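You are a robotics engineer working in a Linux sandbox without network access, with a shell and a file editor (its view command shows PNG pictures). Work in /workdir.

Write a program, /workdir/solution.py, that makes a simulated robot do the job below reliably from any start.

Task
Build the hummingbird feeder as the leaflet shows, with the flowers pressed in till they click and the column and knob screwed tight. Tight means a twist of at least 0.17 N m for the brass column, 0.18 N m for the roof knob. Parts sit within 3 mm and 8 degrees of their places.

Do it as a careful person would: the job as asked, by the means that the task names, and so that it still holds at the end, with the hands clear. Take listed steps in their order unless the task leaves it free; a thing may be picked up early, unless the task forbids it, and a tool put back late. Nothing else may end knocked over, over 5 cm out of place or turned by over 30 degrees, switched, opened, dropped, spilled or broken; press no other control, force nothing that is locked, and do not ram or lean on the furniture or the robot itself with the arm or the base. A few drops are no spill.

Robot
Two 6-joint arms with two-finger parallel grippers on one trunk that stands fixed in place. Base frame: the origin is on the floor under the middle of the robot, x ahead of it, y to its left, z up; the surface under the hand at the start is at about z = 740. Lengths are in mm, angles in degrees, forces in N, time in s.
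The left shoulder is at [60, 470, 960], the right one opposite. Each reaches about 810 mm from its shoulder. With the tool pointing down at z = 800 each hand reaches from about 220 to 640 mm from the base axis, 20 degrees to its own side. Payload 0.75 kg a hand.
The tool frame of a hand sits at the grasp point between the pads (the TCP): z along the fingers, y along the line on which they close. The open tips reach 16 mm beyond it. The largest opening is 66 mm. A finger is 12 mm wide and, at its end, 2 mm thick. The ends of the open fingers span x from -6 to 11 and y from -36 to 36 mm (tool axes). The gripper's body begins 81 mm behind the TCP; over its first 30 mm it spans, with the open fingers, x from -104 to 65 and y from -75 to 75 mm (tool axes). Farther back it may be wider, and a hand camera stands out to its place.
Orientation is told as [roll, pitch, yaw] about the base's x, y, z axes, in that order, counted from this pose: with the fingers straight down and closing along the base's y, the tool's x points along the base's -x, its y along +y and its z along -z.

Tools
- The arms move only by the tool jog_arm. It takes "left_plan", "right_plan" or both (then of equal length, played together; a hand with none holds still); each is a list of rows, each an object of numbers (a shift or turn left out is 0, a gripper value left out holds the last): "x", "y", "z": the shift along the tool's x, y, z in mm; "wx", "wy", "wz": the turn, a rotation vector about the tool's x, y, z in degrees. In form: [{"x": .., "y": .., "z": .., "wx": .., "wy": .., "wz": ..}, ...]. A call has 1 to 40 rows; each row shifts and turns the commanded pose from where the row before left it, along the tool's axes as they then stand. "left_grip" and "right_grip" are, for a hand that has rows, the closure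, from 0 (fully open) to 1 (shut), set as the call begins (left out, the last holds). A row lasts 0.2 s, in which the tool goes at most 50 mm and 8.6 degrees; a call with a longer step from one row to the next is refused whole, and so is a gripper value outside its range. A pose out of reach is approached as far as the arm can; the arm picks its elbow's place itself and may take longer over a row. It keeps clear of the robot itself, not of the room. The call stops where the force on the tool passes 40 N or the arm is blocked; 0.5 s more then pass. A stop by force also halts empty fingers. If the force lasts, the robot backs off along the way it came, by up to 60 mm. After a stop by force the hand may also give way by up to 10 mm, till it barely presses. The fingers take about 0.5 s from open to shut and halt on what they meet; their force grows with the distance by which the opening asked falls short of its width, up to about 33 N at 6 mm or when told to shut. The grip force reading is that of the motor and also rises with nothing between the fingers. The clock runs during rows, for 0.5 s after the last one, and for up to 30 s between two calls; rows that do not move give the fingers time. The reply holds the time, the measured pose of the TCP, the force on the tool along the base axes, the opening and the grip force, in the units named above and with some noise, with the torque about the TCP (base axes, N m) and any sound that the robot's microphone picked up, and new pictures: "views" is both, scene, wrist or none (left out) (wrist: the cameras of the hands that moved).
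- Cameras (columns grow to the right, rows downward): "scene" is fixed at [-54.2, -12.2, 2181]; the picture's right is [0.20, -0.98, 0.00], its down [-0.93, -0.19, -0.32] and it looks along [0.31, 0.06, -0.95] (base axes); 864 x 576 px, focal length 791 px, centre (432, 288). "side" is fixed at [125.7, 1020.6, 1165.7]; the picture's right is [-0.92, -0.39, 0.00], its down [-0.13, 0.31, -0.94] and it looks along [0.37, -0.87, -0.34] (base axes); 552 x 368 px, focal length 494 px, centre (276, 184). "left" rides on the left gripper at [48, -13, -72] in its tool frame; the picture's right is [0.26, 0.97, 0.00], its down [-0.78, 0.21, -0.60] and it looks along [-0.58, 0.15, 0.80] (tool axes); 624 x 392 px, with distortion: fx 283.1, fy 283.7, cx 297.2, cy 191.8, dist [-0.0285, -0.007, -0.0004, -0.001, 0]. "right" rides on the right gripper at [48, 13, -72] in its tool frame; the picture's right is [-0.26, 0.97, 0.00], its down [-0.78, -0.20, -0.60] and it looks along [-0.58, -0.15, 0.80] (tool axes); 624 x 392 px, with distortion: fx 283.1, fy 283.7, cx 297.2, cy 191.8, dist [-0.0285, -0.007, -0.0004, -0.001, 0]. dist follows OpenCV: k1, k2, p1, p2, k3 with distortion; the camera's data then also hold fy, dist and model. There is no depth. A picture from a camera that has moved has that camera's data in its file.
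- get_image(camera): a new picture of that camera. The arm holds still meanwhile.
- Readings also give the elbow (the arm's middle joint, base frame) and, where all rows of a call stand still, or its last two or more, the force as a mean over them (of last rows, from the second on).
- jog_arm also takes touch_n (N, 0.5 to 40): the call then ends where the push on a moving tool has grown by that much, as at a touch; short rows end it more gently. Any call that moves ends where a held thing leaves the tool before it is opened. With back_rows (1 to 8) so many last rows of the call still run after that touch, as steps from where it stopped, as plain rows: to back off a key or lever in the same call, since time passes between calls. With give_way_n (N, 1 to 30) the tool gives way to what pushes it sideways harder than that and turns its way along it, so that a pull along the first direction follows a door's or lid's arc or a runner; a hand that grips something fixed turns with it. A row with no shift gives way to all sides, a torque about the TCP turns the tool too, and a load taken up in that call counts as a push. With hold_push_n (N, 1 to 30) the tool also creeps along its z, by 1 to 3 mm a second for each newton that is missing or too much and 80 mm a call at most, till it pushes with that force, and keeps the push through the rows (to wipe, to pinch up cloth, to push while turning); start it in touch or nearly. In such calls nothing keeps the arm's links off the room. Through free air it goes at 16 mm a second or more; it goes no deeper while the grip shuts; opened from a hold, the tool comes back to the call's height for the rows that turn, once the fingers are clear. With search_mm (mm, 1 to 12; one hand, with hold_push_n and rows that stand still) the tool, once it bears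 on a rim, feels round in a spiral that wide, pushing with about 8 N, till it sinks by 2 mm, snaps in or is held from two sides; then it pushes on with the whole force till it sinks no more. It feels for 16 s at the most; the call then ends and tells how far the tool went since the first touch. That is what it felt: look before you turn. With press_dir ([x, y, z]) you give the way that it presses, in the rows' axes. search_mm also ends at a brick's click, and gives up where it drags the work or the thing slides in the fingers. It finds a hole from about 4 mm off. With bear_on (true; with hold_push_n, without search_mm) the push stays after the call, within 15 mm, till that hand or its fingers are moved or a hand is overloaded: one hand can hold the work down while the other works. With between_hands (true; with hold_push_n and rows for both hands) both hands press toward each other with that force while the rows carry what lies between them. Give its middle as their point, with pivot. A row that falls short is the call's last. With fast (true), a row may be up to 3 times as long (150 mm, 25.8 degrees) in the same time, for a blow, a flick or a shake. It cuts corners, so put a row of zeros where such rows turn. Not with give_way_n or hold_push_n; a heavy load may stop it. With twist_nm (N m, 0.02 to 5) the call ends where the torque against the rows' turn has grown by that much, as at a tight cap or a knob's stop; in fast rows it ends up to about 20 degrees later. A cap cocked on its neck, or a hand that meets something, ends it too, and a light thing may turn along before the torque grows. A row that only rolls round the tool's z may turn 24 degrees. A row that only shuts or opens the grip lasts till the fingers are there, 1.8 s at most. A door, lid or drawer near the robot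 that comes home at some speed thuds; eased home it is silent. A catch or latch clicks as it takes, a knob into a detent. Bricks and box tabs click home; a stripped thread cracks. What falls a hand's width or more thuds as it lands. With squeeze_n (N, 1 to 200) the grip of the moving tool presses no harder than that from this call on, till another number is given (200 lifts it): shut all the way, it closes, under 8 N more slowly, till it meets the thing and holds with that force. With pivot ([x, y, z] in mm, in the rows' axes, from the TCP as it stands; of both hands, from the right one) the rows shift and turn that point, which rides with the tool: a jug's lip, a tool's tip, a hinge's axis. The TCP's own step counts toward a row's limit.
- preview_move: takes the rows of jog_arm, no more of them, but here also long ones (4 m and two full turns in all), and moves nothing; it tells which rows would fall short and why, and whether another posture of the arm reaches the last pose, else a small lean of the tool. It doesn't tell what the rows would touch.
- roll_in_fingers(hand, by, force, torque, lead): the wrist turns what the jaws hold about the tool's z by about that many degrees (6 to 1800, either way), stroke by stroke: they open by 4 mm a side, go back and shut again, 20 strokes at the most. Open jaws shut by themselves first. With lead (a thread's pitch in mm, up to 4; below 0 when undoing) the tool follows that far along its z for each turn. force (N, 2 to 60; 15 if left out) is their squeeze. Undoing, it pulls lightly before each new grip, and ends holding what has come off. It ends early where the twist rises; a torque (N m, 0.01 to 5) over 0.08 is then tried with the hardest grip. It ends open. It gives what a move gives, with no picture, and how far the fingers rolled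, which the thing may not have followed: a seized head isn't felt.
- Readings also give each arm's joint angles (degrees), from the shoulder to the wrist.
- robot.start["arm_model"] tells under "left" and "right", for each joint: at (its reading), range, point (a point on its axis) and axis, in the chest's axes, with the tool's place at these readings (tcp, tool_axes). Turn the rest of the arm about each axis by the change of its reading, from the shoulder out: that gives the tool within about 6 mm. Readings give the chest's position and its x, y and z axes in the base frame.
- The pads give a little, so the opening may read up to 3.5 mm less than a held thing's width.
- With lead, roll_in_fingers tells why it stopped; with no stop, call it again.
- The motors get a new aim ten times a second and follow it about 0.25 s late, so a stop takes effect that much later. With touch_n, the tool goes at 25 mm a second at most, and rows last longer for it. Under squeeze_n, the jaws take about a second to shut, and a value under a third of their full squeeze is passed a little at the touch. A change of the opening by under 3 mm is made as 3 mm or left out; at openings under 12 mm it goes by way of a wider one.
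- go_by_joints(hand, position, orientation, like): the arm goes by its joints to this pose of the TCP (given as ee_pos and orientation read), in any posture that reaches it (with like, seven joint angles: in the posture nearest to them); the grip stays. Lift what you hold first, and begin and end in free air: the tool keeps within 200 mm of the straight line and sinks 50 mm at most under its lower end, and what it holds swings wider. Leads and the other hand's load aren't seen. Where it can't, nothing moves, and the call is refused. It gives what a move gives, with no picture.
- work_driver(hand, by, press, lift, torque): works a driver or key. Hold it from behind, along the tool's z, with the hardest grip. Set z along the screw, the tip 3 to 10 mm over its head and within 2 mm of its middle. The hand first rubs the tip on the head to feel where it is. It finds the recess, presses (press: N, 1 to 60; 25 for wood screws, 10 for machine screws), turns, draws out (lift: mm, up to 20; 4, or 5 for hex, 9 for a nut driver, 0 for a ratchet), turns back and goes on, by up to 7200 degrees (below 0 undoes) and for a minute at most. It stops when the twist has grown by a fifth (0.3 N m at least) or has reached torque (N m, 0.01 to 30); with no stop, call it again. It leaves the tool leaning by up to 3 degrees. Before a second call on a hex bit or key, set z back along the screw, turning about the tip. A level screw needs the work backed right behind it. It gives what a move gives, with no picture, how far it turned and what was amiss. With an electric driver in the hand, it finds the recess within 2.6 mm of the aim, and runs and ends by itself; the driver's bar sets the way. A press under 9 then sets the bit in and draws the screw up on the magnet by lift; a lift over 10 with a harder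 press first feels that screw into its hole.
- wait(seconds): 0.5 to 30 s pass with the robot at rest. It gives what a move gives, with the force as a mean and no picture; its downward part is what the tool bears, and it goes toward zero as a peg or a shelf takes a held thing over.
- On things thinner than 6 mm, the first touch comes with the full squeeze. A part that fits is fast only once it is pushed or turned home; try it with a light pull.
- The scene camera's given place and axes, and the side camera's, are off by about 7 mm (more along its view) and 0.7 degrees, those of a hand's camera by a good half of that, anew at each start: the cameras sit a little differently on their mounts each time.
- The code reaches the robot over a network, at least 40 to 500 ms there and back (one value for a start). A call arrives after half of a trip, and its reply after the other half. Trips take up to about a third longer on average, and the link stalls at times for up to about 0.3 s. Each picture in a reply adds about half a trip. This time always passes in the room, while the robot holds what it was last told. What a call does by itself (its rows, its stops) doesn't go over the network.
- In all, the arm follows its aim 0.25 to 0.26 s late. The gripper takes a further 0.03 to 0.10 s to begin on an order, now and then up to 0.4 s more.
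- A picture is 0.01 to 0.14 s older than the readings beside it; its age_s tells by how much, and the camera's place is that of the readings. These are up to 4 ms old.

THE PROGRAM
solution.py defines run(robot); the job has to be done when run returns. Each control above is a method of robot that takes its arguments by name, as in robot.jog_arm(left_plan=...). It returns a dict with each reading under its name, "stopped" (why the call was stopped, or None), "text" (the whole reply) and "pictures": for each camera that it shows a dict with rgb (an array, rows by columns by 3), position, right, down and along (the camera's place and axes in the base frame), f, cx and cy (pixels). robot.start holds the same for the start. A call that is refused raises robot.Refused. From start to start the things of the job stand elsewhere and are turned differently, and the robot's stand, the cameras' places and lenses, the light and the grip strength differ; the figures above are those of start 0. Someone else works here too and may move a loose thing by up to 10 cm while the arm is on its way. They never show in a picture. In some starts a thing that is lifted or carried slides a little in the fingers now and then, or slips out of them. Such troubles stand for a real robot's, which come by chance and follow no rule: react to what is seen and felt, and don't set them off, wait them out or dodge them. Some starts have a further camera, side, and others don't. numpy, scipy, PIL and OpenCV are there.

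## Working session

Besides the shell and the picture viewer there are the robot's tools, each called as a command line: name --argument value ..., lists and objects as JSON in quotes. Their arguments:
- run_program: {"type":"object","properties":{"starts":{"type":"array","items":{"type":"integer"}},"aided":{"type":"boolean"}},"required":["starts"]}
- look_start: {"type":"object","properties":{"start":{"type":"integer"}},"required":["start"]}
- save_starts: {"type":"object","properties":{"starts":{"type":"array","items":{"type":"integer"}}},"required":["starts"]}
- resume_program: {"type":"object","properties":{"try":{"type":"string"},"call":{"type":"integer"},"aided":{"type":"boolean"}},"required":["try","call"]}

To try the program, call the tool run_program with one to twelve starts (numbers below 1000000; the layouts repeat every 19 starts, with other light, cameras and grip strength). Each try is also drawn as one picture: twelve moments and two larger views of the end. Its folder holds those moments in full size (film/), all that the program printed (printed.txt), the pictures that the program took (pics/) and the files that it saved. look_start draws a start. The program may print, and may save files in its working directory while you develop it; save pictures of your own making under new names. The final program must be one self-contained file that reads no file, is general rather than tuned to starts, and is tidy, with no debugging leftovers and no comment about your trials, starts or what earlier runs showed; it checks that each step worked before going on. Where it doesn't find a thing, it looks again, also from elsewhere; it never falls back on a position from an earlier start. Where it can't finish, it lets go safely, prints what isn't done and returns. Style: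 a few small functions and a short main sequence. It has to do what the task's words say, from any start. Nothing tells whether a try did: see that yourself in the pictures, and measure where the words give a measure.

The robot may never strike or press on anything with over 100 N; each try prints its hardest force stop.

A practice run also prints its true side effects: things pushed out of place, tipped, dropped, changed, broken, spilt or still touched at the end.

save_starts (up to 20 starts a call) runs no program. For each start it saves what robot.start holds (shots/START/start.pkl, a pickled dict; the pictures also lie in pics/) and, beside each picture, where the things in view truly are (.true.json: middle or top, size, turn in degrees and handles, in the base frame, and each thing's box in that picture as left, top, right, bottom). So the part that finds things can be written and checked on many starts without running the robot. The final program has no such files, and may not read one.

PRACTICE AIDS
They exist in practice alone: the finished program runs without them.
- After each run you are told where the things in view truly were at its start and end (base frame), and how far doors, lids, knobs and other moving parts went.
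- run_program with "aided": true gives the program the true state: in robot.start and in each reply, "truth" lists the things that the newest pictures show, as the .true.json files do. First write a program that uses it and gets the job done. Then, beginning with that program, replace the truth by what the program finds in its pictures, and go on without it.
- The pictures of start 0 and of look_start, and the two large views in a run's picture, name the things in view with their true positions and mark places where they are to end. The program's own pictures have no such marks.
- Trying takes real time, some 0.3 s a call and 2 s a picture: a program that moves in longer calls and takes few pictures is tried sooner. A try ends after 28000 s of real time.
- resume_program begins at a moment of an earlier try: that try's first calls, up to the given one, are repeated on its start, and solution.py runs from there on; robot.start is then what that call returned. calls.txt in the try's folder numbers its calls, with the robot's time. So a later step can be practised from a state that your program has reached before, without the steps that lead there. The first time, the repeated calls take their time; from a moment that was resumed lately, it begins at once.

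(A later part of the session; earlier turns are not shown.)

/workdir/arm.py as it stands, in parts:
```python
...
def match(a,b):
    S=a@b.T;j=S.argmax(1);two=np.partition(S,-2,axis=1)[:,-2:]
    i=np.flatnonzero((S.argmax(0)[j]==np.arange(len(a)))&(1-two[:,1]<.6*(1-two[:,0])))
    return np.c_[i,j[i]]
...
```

```bash
cd /workdir; cat src/a_geometry.py src/b_vision.py src/d_search.py
```

```text
"""Builds the hummingbird feeder with two arms. Lengths are in mm, angles in degrees, poses are 4 x 4 matrices."""
import contextlib
import copy
import functools
import itertools
import operator
import re

import cv2
import numpy as np
from numpy.linalg import inv, norm
from scipy.ndimage import maximum_filter
from scipy.sparse import coo_matrix
from scipy.sparse.csgraph import connected_components
from scipy.spatial import ConvexHull, cKDTree
from scipy.spatial.transform import Rotation

TABLE = 740.0
UP = np.array([0, 0, 1.0])
HERE = np.eye(4)
DOWN = np.diag([-1.0, 1, -1, 1])
first = operator.itemgetter(0)


class Trouble(Exception):
    """A step did not work."""


class NoWay(Trouble):
    """A move was not begun."""


MISHAPS = Trouble, ValueError, IndexError, cv2.error  # the last three come from pictures that show nothing to go by


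# ---------------------------------------------------------------- poses

def pose(shift=(0, 0, 0), turn=(0, 0, 0)):
    """The pose made of a shift and a rotation vector or matrix."""
    T = np.eye(4)
    T[:3, :3] = Rotation.from_rotvec(turn, degrees=True).as_matrix() if np.ndim(turn) == 1 else turn
    T[:3, 3] = shift
    return T


def spin(axis, angle):
    """The turn about the x, y or z axis."""
    i, j = {'x': (1, 2), 'y': (2, 0), 'z': (0, 1)}[axis]
    T = np.eye(4)
    T[i, i] = T[j, j] = np.cos(np.radians(angle))
    T[j, i] = np.sin(np.radians(angle))
    T[i, j] = -T[j, i]
    return T


def lift(height):
    return pose(UP * height)


def twist(T):
    """The shift and the rotation vector of a pose, as six numbers."""
    return np.r_[T[:3, 3], Rotation.from_matrix(T[:3, :3]).as_rotvec(degrees=True)]


def untwist(x):
    return pose(x[:3], x[3:])


def apply(T, points):
    return np.asarray(points) @ T[:3, :3].T + T[:3, 3]


def unit(v):
    return v / (norm(v, axis=-1, keepdims=True) + 1e-12)


def wrap(angle, period=360):
    return (angle + period / 2) % period - period / 2


def bearing(v):
    return np.degrees(np.arctan2(v[1], v[0]))


def lean(T):
    """The angle between a pose's z axis and the vertical."""
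    return np.degrees(np.arccos(np.clip(T[2, 2], -1, 1)))


def between(A, B, step=10.0):
    """Poses along the straight way from A to B."""
    x = twist(inv(A) @ B)
    n = int(max(norm(x[:3]) / step, norm(x[3:]) / 4)) + 1
    return [A @ untwist(x * k / n) for k in range(1, n + 1)]


# ---------------------------------------------------------------- shapes

def ring(radius, z, n, at=(0, 0)):
    a = (np.arange(n) + .5) * 2 * np.pi / n
    return np.c_[at[0] + radius * np.cos(a), at[1] + radius * np.sin(a), np.full(n, float(z))]


def line(a, b, n):
    """Points of a straight edge, each with its direction."""
    return np.c_[a + np.outer((np.arange(n) + .5) / n, b - a), np.tile(unit(b - a), (n, 1))]


class Lump:
    """A convex body, perhaps with a hole, that hides what lies behind it."""

    def __init__(self, corners, hole=None):
        planes = ConvexHull(corners).equations
        self.planes = planes[np.unique(planes.round(4), axis=0, return_index=True)[1]]
        self.hole = hole
        self.fixed = np.zeros((0, 6))

    def edges(self, eye):
        return self.fixed

    def span(self, points, rays, grow):
        """How far along each ray it enters and leaves the body."""
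        room = grow - (points @ self.planes[:, :3].T + self.planes[:, 3])
        rate = rays @ self.planes[:, :3].T
        t = room / np.where(np.abs(rate) < 1e-9, 1e-9, rate)
        return np.where(rate <= -1e-9, t, -1e9).max(1), np.where(rate > -1e-9, t, 1e9).min(1)


class Solid(Lump):
    """An upright cone or prism. `show` names the edges to look for: bottom rim, top rim, walls."""

    def __init__(self, r0, z0, r1, z1, show='btw', sides=0, at=(0, 0), hole=None):
        self.ends, self.at, self.contour = ((r0, z0), (r1, z1)), np.array(at, float), 'w' in show and not sides
        corner = 1 / np.cos(np.pi / sides) if sides else 1
        low, high = (ring(r * corner, z, sides or 24, at) for r, z in self.ends)
        super().__init__(np.r_[low, high], hole)
        edges = [self.fixed] + ([hole.fixed] if hole else [])
        for rim, corners, (r, z) in zip('bt', (low, high), self.ends):
            if rim in show and sides:
                edges += [line(a, b, 2 + int(norm(a - b) / 6)) for a, b in zip(corners, np.roll(corners, 1, 0))]
            elif rim in show:
                n = 10 + int(r * .7)
                edges.append(np.c_[ring(r, z, n, at), np.cross(UP, ring(1, 0, n))])
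        if 'w' in show and sides:
            edges += [line(a, b, 2 + int(norm(a - b) / 7)) for a, b in zip(low, high)]
        self.fixed = np.concatenate(edges)
        profile = [(r0, z0), (r1, z1)] + [(0, z1)] * ('t' in show and not hole)
        self.skin = np.concatenate([ring(r, z, 3 + int(r * .9), at) for a, b in zip(profile, profile[1:])
                                    for r, z in np.linspace(a, b, 2 + int(norm(np.subtract(a, b)) / 9))])
        self.core = ring((r0 + r1) / 4 + (hole.ends[0][0] / 2 if hole else 0), (z0 + z1) / 2, 2 + int(r0 / 3), at)

    def edges(self, eye):
        (r0, z0), (r1, z1) = self.ends
        away = eye[:2] - self.at
        cos = (r0 + (r1 - r0) * (eye[2] - z0) / (z1 - z0)) / (norm(away) + 1e-9)
        if not self.contour or abs(cos) >= 1:
            return self.fixed
        sides = [np.array([np.cos(a), np.sin(a)]) for a in np.radians(bearing(away)) + np.arccos(cos) * np.array([-1, 1])]
        return np.concatenate([self.fixed] + [line(np.r_[self.at + r0 * u, z0], np.r_[self.at + r1 * u, z1], 6) for u in sides])


class Placed:
    """A solid at a pose within a larger shape."""

    def __init__(self, solid, T):
        self.solid, self.pose, self.back = solid, T, inv(T)
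        self.hole = solid.hole and Placed(solid.hole, T)
        self.skin, self.core = apply(T, solid.skin), apply(T, solid.core)

    def edges(self, eye):
        edges = self.solid.edges(apply(self.back, eye))
        return np.c_[apply(self.pose, edges[:, :3]), edges[:, 3:] @ self.back[:3, :3]]

    def span(self, points, rays, grow):
        return self.solid.span(apply(self.back, points), rays @ self.pose[:3, :3], grow)


def hidden(solids, points, eye, grow=-.2):
    """Which points the solids hide from the eye."""
    far = norm(eye - points, axis=1)
    rays = (eye - points) / far[:, None]
    out = np.zeros(len(points), bool)
    for solid in solids:
        enter, leave = solid.span(points, rays, grow)
        enter, leave = np.maximum(enter, .3), np.minimum(leave, far)
        hit = enter < leave
        if solid.hole:
            first, last = solid.hole.span(points, rays, .3 - min(grow, 0))
            hit &= (enter < first) | (leave > last)
        out |= hit
    return out


FINGER = [[(8, 0, 16), (8, 2, 16), (-1, 0, 16), (-1, 2, 16), (19.5, 5.5, -40), (19.5, 26.5, -40), (-29, 7.6, -62), (-29, 30, -62)],
          [(x, y, z) for x, z in ((20, -40), (27, -44), (31, -51), (31, -58), (22, -80), (-20, -80), (-20, -60)) for y in (6.5, 36)]]
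FINGER_COLOUR = (89, 83, 74)
FINGER_EDGES = [((8.46, 2.74, 14), (16.35, 19.67, -25), 14), ((7.5, 0, 15.8), (0, -.1, 15.4), 4), ((-2.54, .17, 12), (-23.08, 5.91, -45), 14)]


def both_fingers(points, width):
    return [(np.array(points) + [0, width / 2, 0]) * [1, side, 1] for side in (-1, 1)]


def finger_lumps(width):
    return [Lump(corners) for piece in FINGER for corners in both_fingers(piece, width)]
from a_geometry import *  # BUILD


# ---------------------------------------------------------------- pictures

def camera_pose(picture):
    axes = np.array([picture['right'], picture['down'], picture['along']]).T
    return pose(picture['position'], Rotation.from_matrix(axes).as_matrix())


class View:
    """A picture of a hand's camera, freed of distortion, with the joint readings that go with it."""

    def __init__(self, arm, picture):
        self.focal, self.middle = np.array([picture['f'], picture['fy']]), np.array([picture['cx'], picture['cy']])
        self.size = np.array(picture['rgb'].shape[1::-1])
        self.lens = K = np.r_[np.c_[np.diag(self.focal), self.middle], [UP]]
        maps = cv2.initUndistortRectifyMap(K, np.array(picture['dist'], float), None, K, self.size.tolist(), cv2.CV_32F)
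        self.rgb = cv2.remap(picture['rgb'], *maps, cv2.INTER_CUBIC, borderMode=cv2.BORDER_REPLICATE)
        self.tone = cv2.GaussianBlur(np.sqrt(self.rgb.astype(np.float32) * 255), (0, 0), .6)
        self.arm, self.q = arm, backward(arm.shoulder, camera_pose(picture) @ inv(arm.stated_mount), arm.q)
        self.fingers, self.other_hand = finger_lumps(arm.width), ([], HERE)  # a hand is its shape and its pose
        self.screen = []  # solids that stand in the way of what is looked for
        self.locate()

    def locate(self):
        self.tool = self.arm.tool(self.q)
        self.camera = self.tool @ self.arm.mount()
        self.eye = self.camera[:3, 3]

    def project(self, points):
        p = (points - self.eye) @ self.camera[:3, :3]
        return p[..., :2] / np.maximum(p[..., 2:], 1) * self.focal + self.middle

    def rays(self, pixels):
        """Directions in the camera's own axes."""
        return unit(np.c_[(pixels - self.middle) / self.focal, np.ones(len(pixels))])

    def sees(self, points, blockers=()):
        pixels = self.project(points)
        free = ((pixels > 4) & (pixels < self.size - 5)).all(1)
        for solids, T in [(self.fingers, self.tool), self.other_hand, *blockers]:
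            free[free] = ~hidden(solids, apply(inv(T), points[free]), apply(inv(T), self.eye), grow=1.)
        return free

    def clear(self):
        """1 for the pixels that the hands don't cover, else 0."""
        pixels = np.stack(np.meshgrid(*(np.arange(2., n, 4) for n in self.size)), -1)
        free = self.sees(apply(self.camera, 300 * self.rays(pixels.reshape(-1, 2)))).reshape(pixels.shape[:2])
        return cv2.erode(cv2.resize(np.float32(free), self.size.tolist(), interpolation=cv2.INTER_NEAREST), np.ones((9, 9)))

    def outline(self, solids, T, blockers=()):
        """The visible edge points of a shape at a pose, with their pixels and their normals in the picture."""
        eye = apply(inv(T), self.eye)
        edges = np.concatenate([solid.edges(eye) for solid in solids])
        edges = edges[~hidden(solids, edges[:, :3], eye)]
        edges = edges[self.sees(apply(T, edges[:, :3]), blockers)]
        pixels, normals = self.normals(edges, T)
        apart = np.unique(pixels // 4 @ [1, 1000], return_index=True)[1]
        return edges[apart, :3], pixels[apart], normals[apart]

    def normals(self, edges, T):
        pixels = self.project(apply(T, edges[:, :3]))
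        along = unit(self.project(apply(T, edges[:, :3] + .1 * edges[:, 3:])) - pixels)
        return pixels, np.c_[-along[:, 1], along[:, 0]]

    def slopes(self, pixels, normals, reach):
        """Steps along each normal, and how fast the picture changes at each of them."""
        steps = np.arange(-np.ceil(reach) - 1, np.ceil(reach) + 1.01, .5)
        grid = pixels[:, None] + steps[:, None] * normals[:, None]
        profile = sum(sample(self.tone, grid + k * normals[:, None, ::-1] * [1, -1]) for k in (-1, 0, 1)) / 3
        return steps[1:-1], norm(profile[:, 2:] - profile[:, :-2], axis=2)

    def nearest_edges(self, pixels, normals, sigma):
        """How far along each normal the likeliest edge of the picture lies, and a weight from 0 to 1."""
        steps, slope = self.slopes(pixels, normals, 2.5 * sigma)
        a, b, c = slope[:, :-2], slope[:, 1:-1], slope[:, 2:]
        peak = (b >= a) & (b > c)
        offset = steps[1:-1] + .25 * (a - c) / np.minimum(a - 2 * b + c, -1e-6) * peak
        weight = peak * b ** 2 / (b ** 2 + 36) * np.exp(-.5 * (offset / sigma) ** 2)
        best = np.arange(len(pixels)), weight.argmax(1)
        return offset[best], weight[best]

    def rates(self, points, pixels, normals, nudged):
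        """How far each edge point moves along its normal when the shape takes these poses, each nudged by .01."""
        return np.array([((self.project(apply(T, points)) - pixels) * normals).sum(1) / .01 for T in nudged])


def sample(image, pixels):
    return cv2.remap(image, pixels.astype(np.float32), None, cv2.INTER_LINEAR, borderMode=cv2.BORDER_REPLICATE)


def scan(solids, T, views, moves, blockers=()):
    """Tries small moves of a shape from the pose T, or from one pose for each view.

    Gives how far the move that meets the most edges stands out, and that move.
    """
    score, count = -1e-6 * norm(moves - HERE, axis=(1, 2)), 5
    for view, start in zip(views, np.broadcast_to(T, (len(views), 4, 4))):
        (points, _, normals), poses = view.outline(solids, start, blockers), moves @ start
        if len(points):
            pixels = view.project(points @ poses[:, :3, :3].transpose(0, 2, 1) + poses[:, None, :3, 3])
            slope = norm(sample(view.tone, pixels + .7 * normals) - sample(view.tone, pixels - .7 * normals), axis=2)
            score += (slope / (slope + 14)).sum(1)
            count += len(points)
    return (score.max() - np.median(score)) / count, moves[score.argmax()]


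@functools.cache
def shifts(reach, axes=(0, 1)):
    """A grid of shifts along some axes."""
    steps = np.linspace(-reach, reach, max(21, reach * 4 // 3 + 1))
    moves = np.tile(HERE, (len(steps) ** len(axes), 1, 1))
    moves[:, axes, 3] = list(itertools.product(steps, repeat=len(axes)))
    return moves


def sideways(view, reach):
    """A grid of shifts across a camera's line of sight."""
    axes = pose(turn=view.camera[:3, :3])
    return axes @ shifts(reach) @ inv(axes)


def adjust(shapes, views, place, spread, sigmas=(3, 2, 1.5, 1, 1), start=0):
    """Finds the numbers x that lay the shapes' edges on those of the pictures; gives the share of edges that match, the same for each shape, and x.

    place(x)[i][k] is the pose of shape k in view i. `spread` tells how far from zero each number may be.
    """
    x, spread = np.zeros(len(spread)) + start, np.array(spread, float)
    for sigma in sigmas:
        poses, nudged = place(x), [place(x + .01 * e) for e in np.eye(len(x))]
        stiffness, pull, matched = np.diag(spread ** -2), -x / spread ** 2, np.zeros((len(shapes), 2))
        for (i, view), (k, solids) in itertools.product(enumerate(views), enumerate(shapes)):
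            points, pixels, normals = view.outline(solids, poses[i][k], [other for n, other in enumerate(zip(shapes, poses[i])) if n != k])
            if len(points):
                offset, weight = view.nearest_edges(pixels, normals, sigma)
                rates = view.rates(points, pixels, normals, [other[i][k] for other in nudged]) / sigma
                stiffness, pull = stiffness + rates * weight @ rates.T, pull + rates * weight @ offset / sigma
                matched[k] += weight.sum(), len(weight)
        x = x + np.linalg.solve(stiffness, pull)
    return matched[:, 0].sum() / (matched[:, 1].sum() + 5), matched[:, 0] / (matched[:, 1] + 5), x
< truncated lines 348-442 >
...er @ np.einsum('nij,nj->ni', across, eyes))[..., None])[..., 0]
        return views[0].focal[0] * np.cross(unit(spots[track] - eyes), lines).ravel()

    def with_fingers(gaps):
        return lambda x: np.concatenate([gaps(x)] + [misfit(e[6:12]) for misfit, e in zip(misfits, x.reshape(2, -1))])

    spread = np.tile(ERROR_SPREAD, 2)
    x = descend(with_fingers(pair_gaps), np.concatenate([arm.errors for arm in arms]), spread, np.repeat([30, 20, 12, 8, 5, 3, 2, 1], 2))
    good = pairs[np.abs(pair_gaps(x)) < 1]
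    label = connected_components(coo_matrix((np.ones(len(good)), good.T), (len(rays),) * 2), directed=False)[1]
    used = np.flatnonzero(np.bincount(label)[label] >= 3)
    track = np.unique(label[used], return_inverse=True)[1]
    gather = coo_matrix((np.ones(len(used)), (track, np.arange(len(used))))).tocsr()
    gaps = track_gaps(descend(with_fingers(track_gaps), x, spread, [.5] * 5))
    for view in views:
        view.locate()
    for arm in arms:
        arm.balance = colour_balance([view for view in views if view.arm is arm])
    print('calibration', len(pairs), len(good), len(used), np.median(np.abs(gaps)).round(3))  # DEV
    return len(good) > .25 * len(pairs) and np.median(np.abs(gaps)) < .3


# ---------------------------------------------------------------- the arms' geometry

ELBOW, FOREARM, HAND = np.array([59.55, 0, 300]), 300.0, 199.8
STRETCH = norm(ELBOW) + FOREARM
LOWEST, HIGHEST = np.array([-170, -100, 5, -170, -100, -170]), np.array([170, 67, 173, 170, 121, 170])


def forward(shoulder, q):
    elbow = pose(shoulder, HERE[:3, :3]) @ spin('z', q[0]) @ spin('y', q[1]) @ pose(ELBOW, HERE[:3, :3])
    T = elbow @ spin('y', q[2])
    T[:3, 3] += FOREARM * T[:3, 2]
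    T = T @ spin('z', q[3]) @ spin('y', q[4]) @ spin('z', q[5])
    T[:3, 3] += HAND * T[:3, 2]
    return T


def backward(shoulder, T, near):
    """The joint angles for a pose of the tool, with the wrist turned the way that is nearest to `near`."""
    wrist = T[:3, 3] - HAND * T[:3, 2] - shoulder
    far, upper, rake = norm(wrist), norm(ELBOW), np.arctan2(ELBOW[0], ELBOW[2])
    raised = np.arccos(min(1, (upper ** 2 + far ** 2 - FOREARM ** 2) / (2 * upper * far)))
    bent = np.arccos(min(1, (far ** 2 - upper ** 2 - FOREARM ** 2) / (2 * upper * FOREARM)))
    q = np.r_[bearing(wrist), np.degrees([np.arccos(wrist[2] / far) - raised - rake, bent + rake])]
    M = (spin('z', q[0]) @ spin('y', q[1] + q[2])).T @ T
    q = np.r_[q, bearing(M[:, 2]), lean(M), bearing(M[2, :2] * [-1, 1])]
    flipped = wrap(q * [1, 1, 1, 1, -1, 1] + [0, 0, 0, 180, 0, 180])
    return min(q, flipped, key=lambda option: np.abs(option - near)[3:5].sum())
from d_parts import *  # BUILD


# ---------------------------------------------------------------- finding things

CELL, STEP = 2.0, 3.0
XS, YS = np.arange(170, 720, CELL), np.arange(-700, 660, CELL)
RIM = 42  # cells that are left out at the grid's border


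def likeness(rgb, colour):
    """How well colours agree with one, from 0 to 1, whatever the light."""
    rgb, colour = rgb + 8., colour + 8.
    total = rgb.sum(-1)
    off = ((rgb / total[..., None] - colour / colour.sum()) ** 2).sum(-1) / .06 ** 2 + (np.log(total / colour.sum()) / .5) ** 2
    return 1 / (1 + off / 2)


def layer(views, height):
    """Lays the views on a level plane: gives their mean colour, the edges that they agree on, and their number.

    An edge is a complex number with twice the angle of its normal.
    """
    count = colour = slope = np.float32(0)
    for view in views:
        H = view.lens @ inv(view.camera)[:3] @ [[0, CELL, XS[0]], [CELL, 0, YS[0]], [0, 0, TABLE + height], [0, 0, 1]]
        tone, seen = (cv2.warpPerspective(image, H, (len(YS), len(XS)), flags=cv2.INTER_LINEAR | cv2.WARP_INVERSE_MAP)
                      for image in (view.tone, view.clear))
        seen[np.hypot(XS[:, None] - view.eye[0], YS - view.eye[1]) > 1.6 * (view.eye[2] - TABLE - height)] = 0
        change = cv2.merge([cv2.Sobel(tone, -1, 0, 1), cv2.Sobel(tone, -1, 1, 0)])
        strength = np.sqrt(cv2.blur(np.einsum('ijk,ijk->ij', change, change), (3, 3)) + 600)
        count, colour, slope = count + seen, colour + tone * seen[..., None] * np.sqrt(view.arm.balance), slope + change * (seen / strength)[..., None]
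    share = 1 / np.maximum(count, 1).astype(np.float32)[..., None]
    return (colour * share) ** 2 / 255, (((slope[..., :3] + 1j * slope[..., 3:]) * share) ** 2).sum(2), count


def gather(stack, points, weights):
    """The weighted mean of a stack of layers at some points, for every place of these points' origin on the grid."""
    total = 0
    for (x, y, z), weight in zip(points, weights):
        i, j, k = RIM + round(x / CELL), RIM + round(y / CELL), int(np.clip(round((z - TABLE) / STEP), 0, len(stack) - 1))
        total = total + weight * stack[k][i:i + len(XS) - 2 * RIM, j:j + len(YS) - 2 * RIM]
    return total.real / len(points)


def fitness(kind, T, edges, colours):
    """How well a part's outline from above and its colour fit the layers, with the part at every cell of the grid."""
    eye = apply(inv(T), 1e5 * UP)
    lines = np.concatenate([solid.edges(eye) for solid in kind.solids])
    level = (np.abs(lines[:, 3:] @ T[2, :3]) < .7) & (apply(T, lines[:, :3])[:, 2] < TABLE + 45)
    lines = lines[level & ~hidden(kind.solids, lines[:, :3], eye)]
    lines, core = lines[::1 + len(lines) // 70], kind.core[kind.core[:, 2] < 80][::1 + len(kind.core) // 20]
    along = (lines[:, 3:] @ T[:2, :3].T @ [1, -1j]).astype(np.complex64)
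    around = ring(min(80, max(kind.radius, kind.height / 3) + 9), TABLE + 8, 12)
    return (gather(edges, apply(T, lines[:, :3]), -along ** 2)
            + gather(colours, apply(T, core), [1.2] * len(core)) - gather(colours, around, [1] * 12))


def guesses(kind, layers, height, count, taken):
    """Likely places of a part that aren't taken, some for each way it can lie; for each place, the poses to try there."""
    edges, colours = [edges for colour, edges, n in layers], [likeness(colour, kind.colour).astype(np.float32) for colour, edges, n in layers]
    groups = [[lift(rise) @ kind.resting(tilt, yaw) for rise in ((0, 8) if kind.small else (0,))
               for yaw in np.arange(0, 360 if tilt % 180 else 360 / (kind.sides or 360), 15)] for tilt in kind.tilts]
    scores = [np.array([fitness(kind, T, edges, colours) for T in poses]) for poses in groups]
    cells = np.stack(np.meshgrid(XS[RIM:-RIM], YS[RIM:-RIM], height, indexing='ij'), -1)[:, :, 0]

    def tries(near):
        options = [(score[near].max(), pose(cells[near][score[near].argmax()]) @ T) for score, T in zip(np.concatenate(scores), sum(groups, []))]
        return [T for score, T in sorted(options, key=first, reverse=True)]

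    def places(best):
        for _ in range(60):
            distance = norm(cells - cells.reshape(-1, 3)[best.argmax()], axis=2)
            best[distance < kind.radius + 6] = -1
            yield tries(distance < 13)

    for score in scores:
        yield from itertools.islice((poses for poses in places(score.max(0)) if not clash(Part(kind, poses[0]), taken())), count)


def colours_at(points, views):
    return np.concatenate([(sample(view.rgb, view.project(points)[None])[0] * view.arm.balance)[view.sees(points)] for view in views] + [[UP]])


def colour_match(kind, T, views):
    """How well the views show a part's colour at this pose. A flower's red heart tells it from things of pale wood."""
    seen = colours_at(apply(T, kind.core), views)
    match = np.max([likeness(seen, kind.colour + sheen) for sheen in kind.sheens], 0).mean()
    if kind is FLOWER and lean(T) < 30:
        red, green, blue = colours_at(apply(T, ring(2.8, kind.height, 6)), views).T
        match *= np.interp(np.median((red - green) / (np.abs(red - blue) + 25)), (.3, .39), (.3, 1))
    return match


def convincing(score, least, kind, T, views):
    """Whether a fit is good, or else fair and of the right colour."""
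    return score > .62 or score > least and colour_match(kind, T, views) > .12


def showing(views, kind, T):
    core = apply(T, kind.core)
    return [view for view in views if view.sees(core).any() and norm(view.eye - T[:3, 3]) < 480 and hidden(view.screen, core, view.eye).mean() < .5]


def confirm(kind, T, views):
    """Fits a part to the views that show it; gives how well its edges and its colour agree, and its pose."""
    views, rock = showing(views, kind, T), 3 if kind.small or lean(T) > 2 else .5
    contrast, move = scan(kind.solids, T, views, shifts(8))
    score, T = fit(kind.solids, move @ T, pose(apply(move @ T, UP * kind.height / 2)), views, [3, 3, 2, rock, rock, 7])
    return score * np.sqrt(min(1, colour_match(kind, T, views) / .45) * min(1, contrast / (.2 if kind.small else .1))), T


def either_way(kind, T, views):
    """The same, but the lying column, whose body looks alike from both ends, is also tried end for end."""
    if kind is not COLUMN or lean(T) < 45:
        return confirm(kind, T, views)
    options = [confirm(kind, P, views) for P in (T, T @ lift(56) @ spin('x', 180))]
    studs = [fit(kind.solids[-1:], P, P, showing(views, kind, P), [.3] * 6)[0] for score, P in options]
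    return max(zip(studs, options), key=lambda pair: pair[0] / 2 + pair[1][0])[1]


def refit(kind, T, pivot, view, axes, spread, tips=(0,)):
    """Fits a part that may have shifted along two axes of a pivot, and tipped about its y axis; gives the score and the pose."""
    starts = []
    for yaw, tip in itertools.product((0, 15, -15, 30) if kind.sides > 4 else (0,), tips):
        guess, tipped = T @ spin('z', yaw), pivot @ spin('y', tip) @ inv(pivot)
        contrast, move = scan(kind.solids, tipped @ guess, [view], pivot @ shifts(7, axes) @ inv(pivot))
        starts.append((contrast - abs(tip) / 600, guess, twist(inv(pivot) @ move @ tipped @ pivot)))
    fits = []
    for _, guess, start in [(0, T, 0)] + sorted(starts, key=first)[-5:]:
        score, found = fit(kind.solids, guess, pivot, [view], spread, start=start)
        fits.append((score - .015 * norm(twist(inv(pivot) @ found @ inv(guess) @ pivot) / spread), score, found))
    return max(fits, key=first)[1:]


def clash(part, others):
    """Whether a part would lie in the same place as one of the others."""
    inner = [apply(thing.pose, np.r_[thing.kind.core, np.outer(np.linspace(.1, .9, 7), UP * thing.kind.height)]) for thing in (part, *others)]
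    return any(cKDTree(points).query(inner[0])[0].min() < 8 or norm(part.middle() - other.middle()) < other.kind.radius
               for other, points in zip(others, inner[1:]))


def identify(kind, poses, views):
    """The best fit from any of these poses, with its score."""
    views = showing(views, kind, poses[0])
    scans = sorted(((score, move @ T) for T in poses for score, move in [scan(kind.solids, T, views, shifts(10))]), key=first)
    best = max((confirm(kind, T, views) for score, T in scans[-4:]), key=first)
    for turn in [share / kind.sides for share in (120, 32) if kind.sides]:
        best = max([best] + [confirm(kind, best[1] @ spin('z', side * turn), views) for side in (-1, 1)], key=first)
    return either_way(kind, best[1], views) if kind is COLUMN else best


def propped(kind, T):
    """Poses of a large part that lies about at T, but on top of something."""
    tilted = [kind.resting(tilt, yaw) @ spin('z', -yaw) for tilt in (6, 12, 18, 24) for yaw in range(0, 360, 30)]
    level = [lift(rise) @ kind.resting(0, 0) for rise in (10, 19, 28)]
    return [pose([*T[:2, 3], 0]) @ P @ spin('z', bearing(T[:, 0]) + turn) for P in tilted + level for turn in (0, 30, 60)[:kind.sides or 1]]


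def search(kinds, views, known=(), height=0, least=lambda part: .52):
    """Finds parts of these kinds that lie at this height over the table, away from the known parts."""
    masked, found = [without(view, known) for view in views], list(known)
    layers = [layer(masked, height + rise) for rise in np.arange(0, 46, STEP)]
    search.options = []  # DEV
    for kind in dict.fromkeys(kinds):
        options, wanted = [], kinds.count(kind)
        for poses in guesses(kind, layers, height, 2 + wanted, lambda: found + [Part(kind, T) for score, T in options]):
            options.append(identify(kind, poses, views))
            if sum(score > .65 for score, T in options) >= wanted:
                break
        if options and not kind.small and max(map(first, options)) < .6:
            options += [identify(kind, propped(kind, T), views) for score, T in sorted(options, key=first)[-2:]]
        search.options += [(score, Part(kind, T)) for score, T in options]  # DEV
        for score, T in sorted(options, key=first, reverse=True):
            if wanted and score > least(Part(kind, T)) and not clash(Part(kind, T), found):
                found.append(Part(kind, T))
                found[-1].score = score  # DEV
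                wanted -= 1
    return found[len(known):]


def without(view, parts):
    """The view with these parts covered up."""
    clear = view.clear.copy()
    for part, solid in ((part, solid) for part in parts for solid in part.kind.solids):
        pixels = view.project(apply(part.pose, solid.skin))
        if np.abs(pixels).max() < 2000:
            cv2.fillConvexPoly(clear, cv2.convexHull(pixels.astype(np.int32)), 0)
    view = copy.copy(view)
    view.clear = cv2.erode(clear, np.ones((7, 7)))
    return view


def clutter(views, parts):
    """Points on whatever else stands on the table: edges that the views agree on, and patches of strong colour."""
    views, heights = [without(view, parts) for view in views], np.arange(-9, 100, STEP)
    strength = np.array([np.abs(cv2.blur(edges.real, (3, 3)) + 1j * cv2.blur(edges.imag, (3, 3))) * (count > 2.5) - 1 / np.maximum(count, 1)
                         for colour, edges, count in (layer(views, height) for height in heights)], np.float32)
    colour, edges, count = layer(views, 8)
    vivid = np.ptp(colour, axis=2) * (count > 1.5)
    vivid = cv2.morphologyEx(np.uint8(vivid > 42 + np.percentile(vivid[count > 3.5], 35)), cv2.MORPH_OPEN, np.ones((4, 4)))
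    k, i, j = np.nonzero((strength > .25) & (strength >= maximum_filter(strength, (9, 1, 1))))
    points, strength, votes = np.c_[XS[i], YS[j], TABLE + heights[k]], strength[k, i, j], 0
    kept = (heights[k] > 12) & (cv2.distanceTransform(1 - vivid, cv2.DIST_L2, 3)[i, j] * CELL < heights[k] - 12)
    for view in views:
        u, v = np.clip(view.project(points), 0, view.size - 1).astype(int).T
        best = np.zeros_like(view.clear)
        np.maximum.at(best, (v, u), strength)
        votes = votes + view.clear[v, u] * np.where(strength > .85 * cv2.dilate(best, np.ones((3, 3)))[v, u], 1, -1.5)
    points, (i, j) = points[kept & (votes >= 3)], np.nonzero(vivid[::2, ::2])
    return np.r_[points[cKDTree(points).query_ball_point(points, 7, return_length=True) >= 7], np.c_[XS[2 * i], YS[2 * j], 0 * i + TABLE + 7]]
```

```bash
cd /workdir; cat > t67.py <<'EOF'
import re,sys,glob,numpy as np
from scipy.spatial.transform import Rotation
pat=re.compile(r'^(\d+) ([\d.]+) jog_arm (\{.*?\}) \| (\[.*?\]) (\[.*?\]) (\[.*?\]) (\[.*?\]) ([\d.]+) ([\d.-]+)')
for f in sorted(sum((glob.glob(f'runs/{a}*/calls.log') for a in sys.argv[1:]),[])):
    L=[m for l in open(f) for m in [pat.match(l)] if m]
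    out=[]
    for a,b,c,d in zip(L,L[1:],L[2:],L[3:]):
        if 'grip' in b[3] and float(a[9])>7 and float(b[9])<3 and 'grip' not in c[3] and float(b[8])>float(a[8])+5:
            p0,p1=np.array(eval(b[4])),np.array(eval(c[4]))
            z=(Rotation.from_euler('xyz',eval(b[5]),degrees=True).as_matrix()@np.diag([-1,1,-1]))[:,2]
            dv=p1-p0
            if np.linalg.norm(dv)<8: continue
            off=dv-(dv@z)*z
            out.append(f"{c[1]}:w{float(a[8]):.0f},back{-dv@z:.0f},off{np.linalg.norm(off):.0f}")
    print(f[5:16],' '.join(out))
EOF
python t67.py 049 050; c() { awk -v a=$2 -v b=$3 '$1>=a&&$1<=b' runs/$1/calls.log | cut -c1-200; }; c 046_start21 503 514
```

```text
049_start48 48:w0,back42,off3 98:w12,back48,off1 139:w25,back39,off6 180:w27,back43,off4 224:w25,back37,off7 261:w25,back44,off2 298:w25,back43,off7 336:w26,back21,off22 371:w26,back25,off22 410:w26,back19,off25 543:w26,back15,off15 571:w24,back47,off6 663:w24,back40,off2 699:w24,back47,off2 746:w27,back46,off3 871:w27,back42,off2
049_start54 56:w25,back34,off5 78:w12,back39,off6 119:w25,back39,off6 157:w29,back43,off1 193:w25,back39,off3 234:w25,back40,off2 272:w26,back42,off2 311:w26,back20,off17 350:w26,back24,off15 386:w26,back19,off26 423:w26,back14,off18 455:w22,back42,off2 541:w21,back42,off1 576:w24,back47,off1 611:w27,back46,off2 729:w27,back41,off1
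049_start55 56:w26,back34,off7 80:w13,back33,off11
049_start56 62:w28,back37,off4 88:w12,back45,off2 127:w25,back40,off4 167:w27,back37,off6 208:w25,back38,off4 247:w25,back35,off3 283:w25,back43,off2 321:w26,back20,off19 363:w26,back27,off11 461:w26,back31,off19 501:w26,back21,off17 515:w7,back38,off3 545:w24,back48,off5 645:w24,back44,off1 685:w24,back45,off2 724:w27,back39,off1 842:w27,back43,off0
049_start57 61:w26,back37,off5 83:w26,back38,off5 121:w12,back42,off5 167:w25,back39,off9 206:w28,back41,off6 245:w25,back36,off4 285:w25,back38,off6 329:w25,back46,off1 371:w26,back19,off8 413:w26,back22,off9 451:w26,back17,off11 491:w26,back22,off20 530:w24,back48,off6 626:w23,back40,off5 661:w25,back44,off2 695:w26,back42,off3 810:w26,back43,off5
049_start58 65:w26,back36,off4 92:w26,back36,off6 118:w12,back45,off5 167:w25,back38,off8 216:w27,back43,off3 254:w25,back34,off8 301:w26,back37,off4 345:w25,back49,off1 388:w26,back25,off16 440:w26,back26,off6 505:w26,back21,off6 557:w26,back24,off19 594:w24,back48,off5 685:w21,back37,off3 719:w24,back42,off3 753:w27,back46,off1 873:w27,back45,off2
049_start59 59:w27,back38,off3 80:w26,back37,off2 112:w12,back43,off3 164:w25,back38,off5 212:w28,back44,off2 246:w25,back38,off1 295:w25,back38,off1 347:w25,back48,off2 390:w26,back22,off13 435:w26,back36,off1 499:w26,back29,off13 540:w26,back25,off16 609:w24,back48,off6 707:w24,back39,off1 776:w23,back47,off3 808:w27,back48,off5 924:w26,back45,off1
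049_start60 59:w12,back44,off2 107:w25,back38,off7 150:w27,back42,off4 190:w25,back35,off4 234:w25,back39,off2 276:w25,back48,off2 377:w26,back36,off5 388:w26,back48,off4
050_start55 57:w26,back34,off9 86:w12,back48,off4 135:w25,back45,off3 172:w27,back39,off10 210:w25,back47,off0 257:w25,back45,off2 296:w25,back36,off5 333:w26,back29,off6 371:w26,back25,off5 408:w26,back23,off5 442:w26,back21,off7 461:w4,back43,off4 500:w24,back44,off1 532:w24,back44,off3 626:w24,back37,off3 666:w25,back34,off4 696:w26,back42,off2 820:w26,back42,off2
050_start60 57:w12,back48,off4 102:w25,back40,off6 154:w27,back41,off8 197:w25,back39,off3 216:w0,back37,off4 276:w25,back38,off5 323:w25,back44,off1 369:w26,back25,off22 401:w26,back34,off15 439:w26,back37,off25 476:w26,back29,off13 505:w24,back45,off4 601:w21,back39,off3 643:w25,back47,off1 676:w26,back46,off3 788:w27,back44,off2
050_start61 58:w26,back37,off3 88:w12,back45,off2 129:w25,back45,off2 175:w12,back41,off1 214:w25,back41,off4 258:w27,back28,off23 299:w25,back41,off2 344:w25,back39,off3 382:w25,back44,off2 420:w26,back25,off6 456:w26,back22,off26 499:w26,back20,off20 536:w26,back23,off26 569:w24,back45,off3 658:w24,back42,off1 689:w24,back45,off0 720:w27,back43,off1 858:w27,back44,off1
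050_start62 62:w27,back39,off2 88:w26,back36,off4 112:w12,back59,off10 147:w25,back45,off2 195:w27,back40,off5 213:w0,back43,off1 265:w25,back40,off4 303:w25,back42,off2 339:w25,back39,off4 387:w26,back21,off19 425:w26,back22,off6 463:w26,back21,off8 502:w26,back32,off4 530:w24,back45,off3 625:w24,back43,off4 657:w25,back41,off4 694:w26,back46,off2 821:w26,back46,off2
050_start63 60:w26,back35,off3 82:w26,back33,off5 104:w12,back42,off3 136:w12,back57,off11 176:w25,back42,off7 252:w27,back41,off6 297:w25,back42,off1 338:w25,back39,off1 377:w25,back41,off4 423:w26,back17,off16 640:w26,back21,off5 691:w26,back34,off1 729:w26,back21,off14 748:w7,back29,off2 777:w24,back46,off1 867:w23,back37,off1 900:w24,back45,off1 947:w24,back47,off1 976:w27,back43,off1 1099:w26,back43,off2
050_start64 97:w26,back36,off5 119:w26,back37,off5 149:w12,back52,off6 194:w25,back39,off6 241:w27,back43,off5 280:w25,back39,off3 318:w25,back39,off2 353:w25,back46,off2 393:w26,back28,off12 438:w26,back29,off3 483:w26,back24,off19 521:w26,back17,off17 542:w23,back48,off4 571:w24,back46,off2 662:w24,back39,off3 698:w24,back48,off3 799:w26,back45,off2 921:w26,back46,off3
050_start65 58:w26,back38,off0 87:w12,back39,off0 135:w25,back37,off3 176:w27,back43,off2 215:w25,back39,off1 261:w25,back38,off1 308:w25,back43,off3 349:w26,back16,off26 438:w26,back21,off5 478:w26,back12,off17 514:w26,back25,off17 537:w24,back44,off2 571:w24,back43,off3 658:w21,back43,off2 696:w24,back44,off2 728:w27,back46,off3 863:w26,back45,off3
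050_start66 62:w25,back38,off4 92:w12,back46,off3 136:w25,back40,off8 178:w27,back44,off3 215:w25,back40,off3 267:w25,back40,off2 317:w25,back48,off3 363:w26,back29,off16 401:w26,back31,off9 446:w26,back28,off22 477:w26,back27,off24 536:w26,back37,off5 587:w26,back-58,off835 602:w26,back35,off3 654:w26,back30,off4 737:w26,back26,off10 818:w26,back27,off14
503 1054.8 jog_arm {'left_plan': 3} | [384.6, 124.2, 898.2] [3.6, -36.0, -84.7] [11.3, -7.6, 17.2] [-0.1, -0.16, -0.07] 26.2 33.2 | None 
504 1056.2 jog_arm {'left_plan': 3} | [384.7, 124.6, 897.6] [3.6, -36.0, -84.7] [7.7, -7.3, 23.4] [-0.29, -0.36, 0.09] 26.2 33.2 | None 
505 1057.6 jog_arm {'left_plan': 3} | [384.6, 124.5, 897.6] [3.7, -36.0, -84.9] [10.7, -7.6, 22.8] [-0.18, -0.32, 0.05] 26.2 33.1 | None 
506 1059.0 jog_arm {'left_plan': 3} | [384.3, 124.8, 897.3] [3.6, -36.0, -84.8] [7.9, -6.3, 26.9] [-0.32, -0.48, 0.19] 26.2 33.0 | None 
507 1060.4 jog_arm {'left_plan': 3} | [384.2, 124.8, 897.3] [3.6, -36.0, -84.9] [12.4, -8.5, 29.1] [-0.2, -0.24, -0.02] 26.2 32.9 | None 
508 1061.7 jog_arm {'left_plan': 3} | [384.1, 124.7, 897.0] [3.6, -36.0, -84.8] [12.3, -8.8, 32.2] [-0.2, -0.37, -0.01] 26.2 33.1 | None 
509 1063.1 jog_arm {'left_plan': 3} | [384.0, 124.9, 896.8] [3.5, -36.0, -84.8] [13.0, -10.9, 36.1] [-0.24, -0.32, -0.09] 26.2 33.1 | None heard: snap
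510 1064.5 jog_arm {'left_plan': 3} | [384.2, 124.9, 898.9] [3.6, -36.2, -84.8] [5.7, -4.6, 2.7] [-0.09, -0.25, 0.03] 26.2 32.9 | None heard: pop
511 1065.9 jog_arm {'left_plan': 1, 'squeeze_n': 200, 'left_grip': 0.4363636363636363} | [385.2, 125.0, 899.4] [3.5, -36.3, -84.4] [0.8, -1.4, -0.1] [0.02, -0.09, 0.04] 37.2 0.1 | None 
512 1067.5 jog_arm {'left_plan': 4} | [377.5, 154.6, 922.0] [1.2, -34.3, -83.4] [4.7, -3.8, -2.2] [-0.04, -0.11, 0.09] 37.2 0.0 | None 
513 1068.6 jog_arm {'left_plan': 1, 'squeeze_n': 200, 'left_grip': 0.0} | [377.2, 155.1, 922.0] [1.2, -34.2, -83.4] [3.6, -1.8, -1.1] [-0.03, -0.15, 0.1] 66.1 0.1 | None 
514 1074.4 jog_arm {'left_plan': 17} | [335.8, 420.7, 1017.0] [-0.3, -2.6, -9.7] [3.0, -0.3, 1.0] [-0.04, -0.16, 0.01] 66.1 0.0 | None 
```

```bash
cd /workdir; cat runs/0[45]*/calls.log | grep -o "heard: [a-z, ]*" | sort | uniq -c | sort -rn; grep -n "latched\|job.flowers\|self.flowers\|with_flower" src/*.py exp.py devkit.py; cat exp.py dev.py dev2.py build.py; cat ed.py
```

```text
    293 heard: snap
      4 heard: thud 
      2 heard: thud
      2 heard: pop
      1 heard: snap 
      1 heard: pop, pop
src/c_arm.py:41:        self.latched = False  # whether the last thing heard was a part snapping in, not popping out
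src/c_arm.py:79:            self.latched = sound != 'pop'
src/d_parts.py:20:    def with_flower(self, port):
src/f_job.py:22:        self.flowers = []  # the poses of those that have clicked, in the cover's frame
src/f_job.py:233:            flowers = [Part(FLOWER, cover.pose @ seat) for seat in self.flowers]
src/g_steps.py:49:    arm.load, arm.hold, arm.latched = part, untwist(twist(inv(arm.tool()) @ T) * [1, 0, 1, 0, 1, 0]) @ hold, False
src/h_build.py:56:            if not arm.latched:
src/h_build.py:64:        if arm.latched:
src/h_build.py:67:            job.flowers.append(seat)
src/h_build.py:68:            cover.kind = cover.kind.with_flower(port)
src/h_build.py:69:    if not arm.latched:
from devkit import *
from h_build import *
import h_build,contextlib,traceback
h_build.save=save
def tr(R,name): return [(t['centre'],t['yaw'],t['tilt']) for t in R.truth if name in t['name']]
def quiet(f):
    with open('log.txt','w',buffering=1) as o, contextlib.redirect_stdout(o):
        try: f()
        except Exception: traceback.print_exc(file=o)
    L=open('log.txt').read().split('\n')
    print(*[l[:110] for l in L if l.startswith(('Trouble','Giving','The feeder')) or 'Error' in l][-8:],sep='\n')
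def go_on(robot,path,n=None):
    R=Logged(robot);job=load(R,path)
    for a in job.arms: a.read(robot.start)
    k=path.split('_')[-1][:-4];k=0 if k=='survey' else int(k)
    for i,step in list(enumerate(STEPS))[k:n]:
        attempt(job,*step[1:]);save(job,i+1)
    clear_hands(job)
import sys
sys.path.insert(0,'/workdir')
from exp import *
def run(robot):
    quiet(lambda: h_build.run(Logged(robot)))
import sys
sys.path.insert(0,'/workdir')
from exp import *
def shove(job):
    """dev: emulate the mover by sliding the feeder off its site"""
    if getattr(job,'shoved',None)==len(job.built): return
    job.shoved=len(job.built);here=job.foot.pose[:2,3]
    best=None
    for d in ring(50,0,24)[:,:2]:
        s=here+d;sp=min([leeway(job,p.kind,p.middle()[:2],s[None])[0] for p in job.loose]+[0]);cl=cKDTree(job.clutter[:,:2]).query(s)[0]
        near=min(norm(s-a.shoulder[:2]) for a in job.arms)
        c=min(near,550)+min(0,sp+35)*3+min(0,cl-70)*5-abs(d[0])*.3+min(0,s[0]-job.edge-55)*5+min(0,job.wall-75-s[0])*5
        if best is None or c>best[0]: best=c,s
    job.site=best[1];print('SHOVE',here,'->',job.site,[(t['centre'],t['yaw'],t['tilt']) for t in job.robot.truth if 'foot' in t['name']])
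    slide(job)
    print('SHOVED',job.foot.pose[:3,3],bearing(job.foot.pose[:,0]).round(),job.badly_placed(),[(t['centre'],t['yaw'],t['tilt']) for t in job.robot.truth if 'foot' in t['name']])
def run(robot):
    k=int(abs(robot.start['pictures']['left']['rgb'].sum()))%3
    for at in ((13,4),(13,6),(14,3))[k]: h_build.STEPS.insert(at,('shove',shove))
    quiet(lambda: h_build.run(Logged(robot)))
"""joins src/ into one file: python build.py [out]"""
import glob,re,sys
text=''
for f in sorted(glob.glob('/workdir/src/[a-h]_*.py')):
    text+=''.join(l for l in open(f) if not re.search(r'# (DEV|BUILD)\s*$',l))
open(sys.argv[1] if len(sys.argv)>1 else '/workdir/final.py','w').write(text)
print(text.count('\n'),'lines')
def sub(f,a,b,n=1):
    s=open('/workdir/src/'+f).read();assert s.count(a)>=1,(f,a);open('/workdir/src/'+f,'w').write(s.replace(a,b) if n==0 else s.replace(a,b,n))
def cut(f,a,b,new=''):
    s=open('/workdir/src/'+f).read();i=s.index(a);j=s.index(b,i) if b else len(s);open('/workdir/src/'+f,'w').write(s[:i]+new+s[j:])
```

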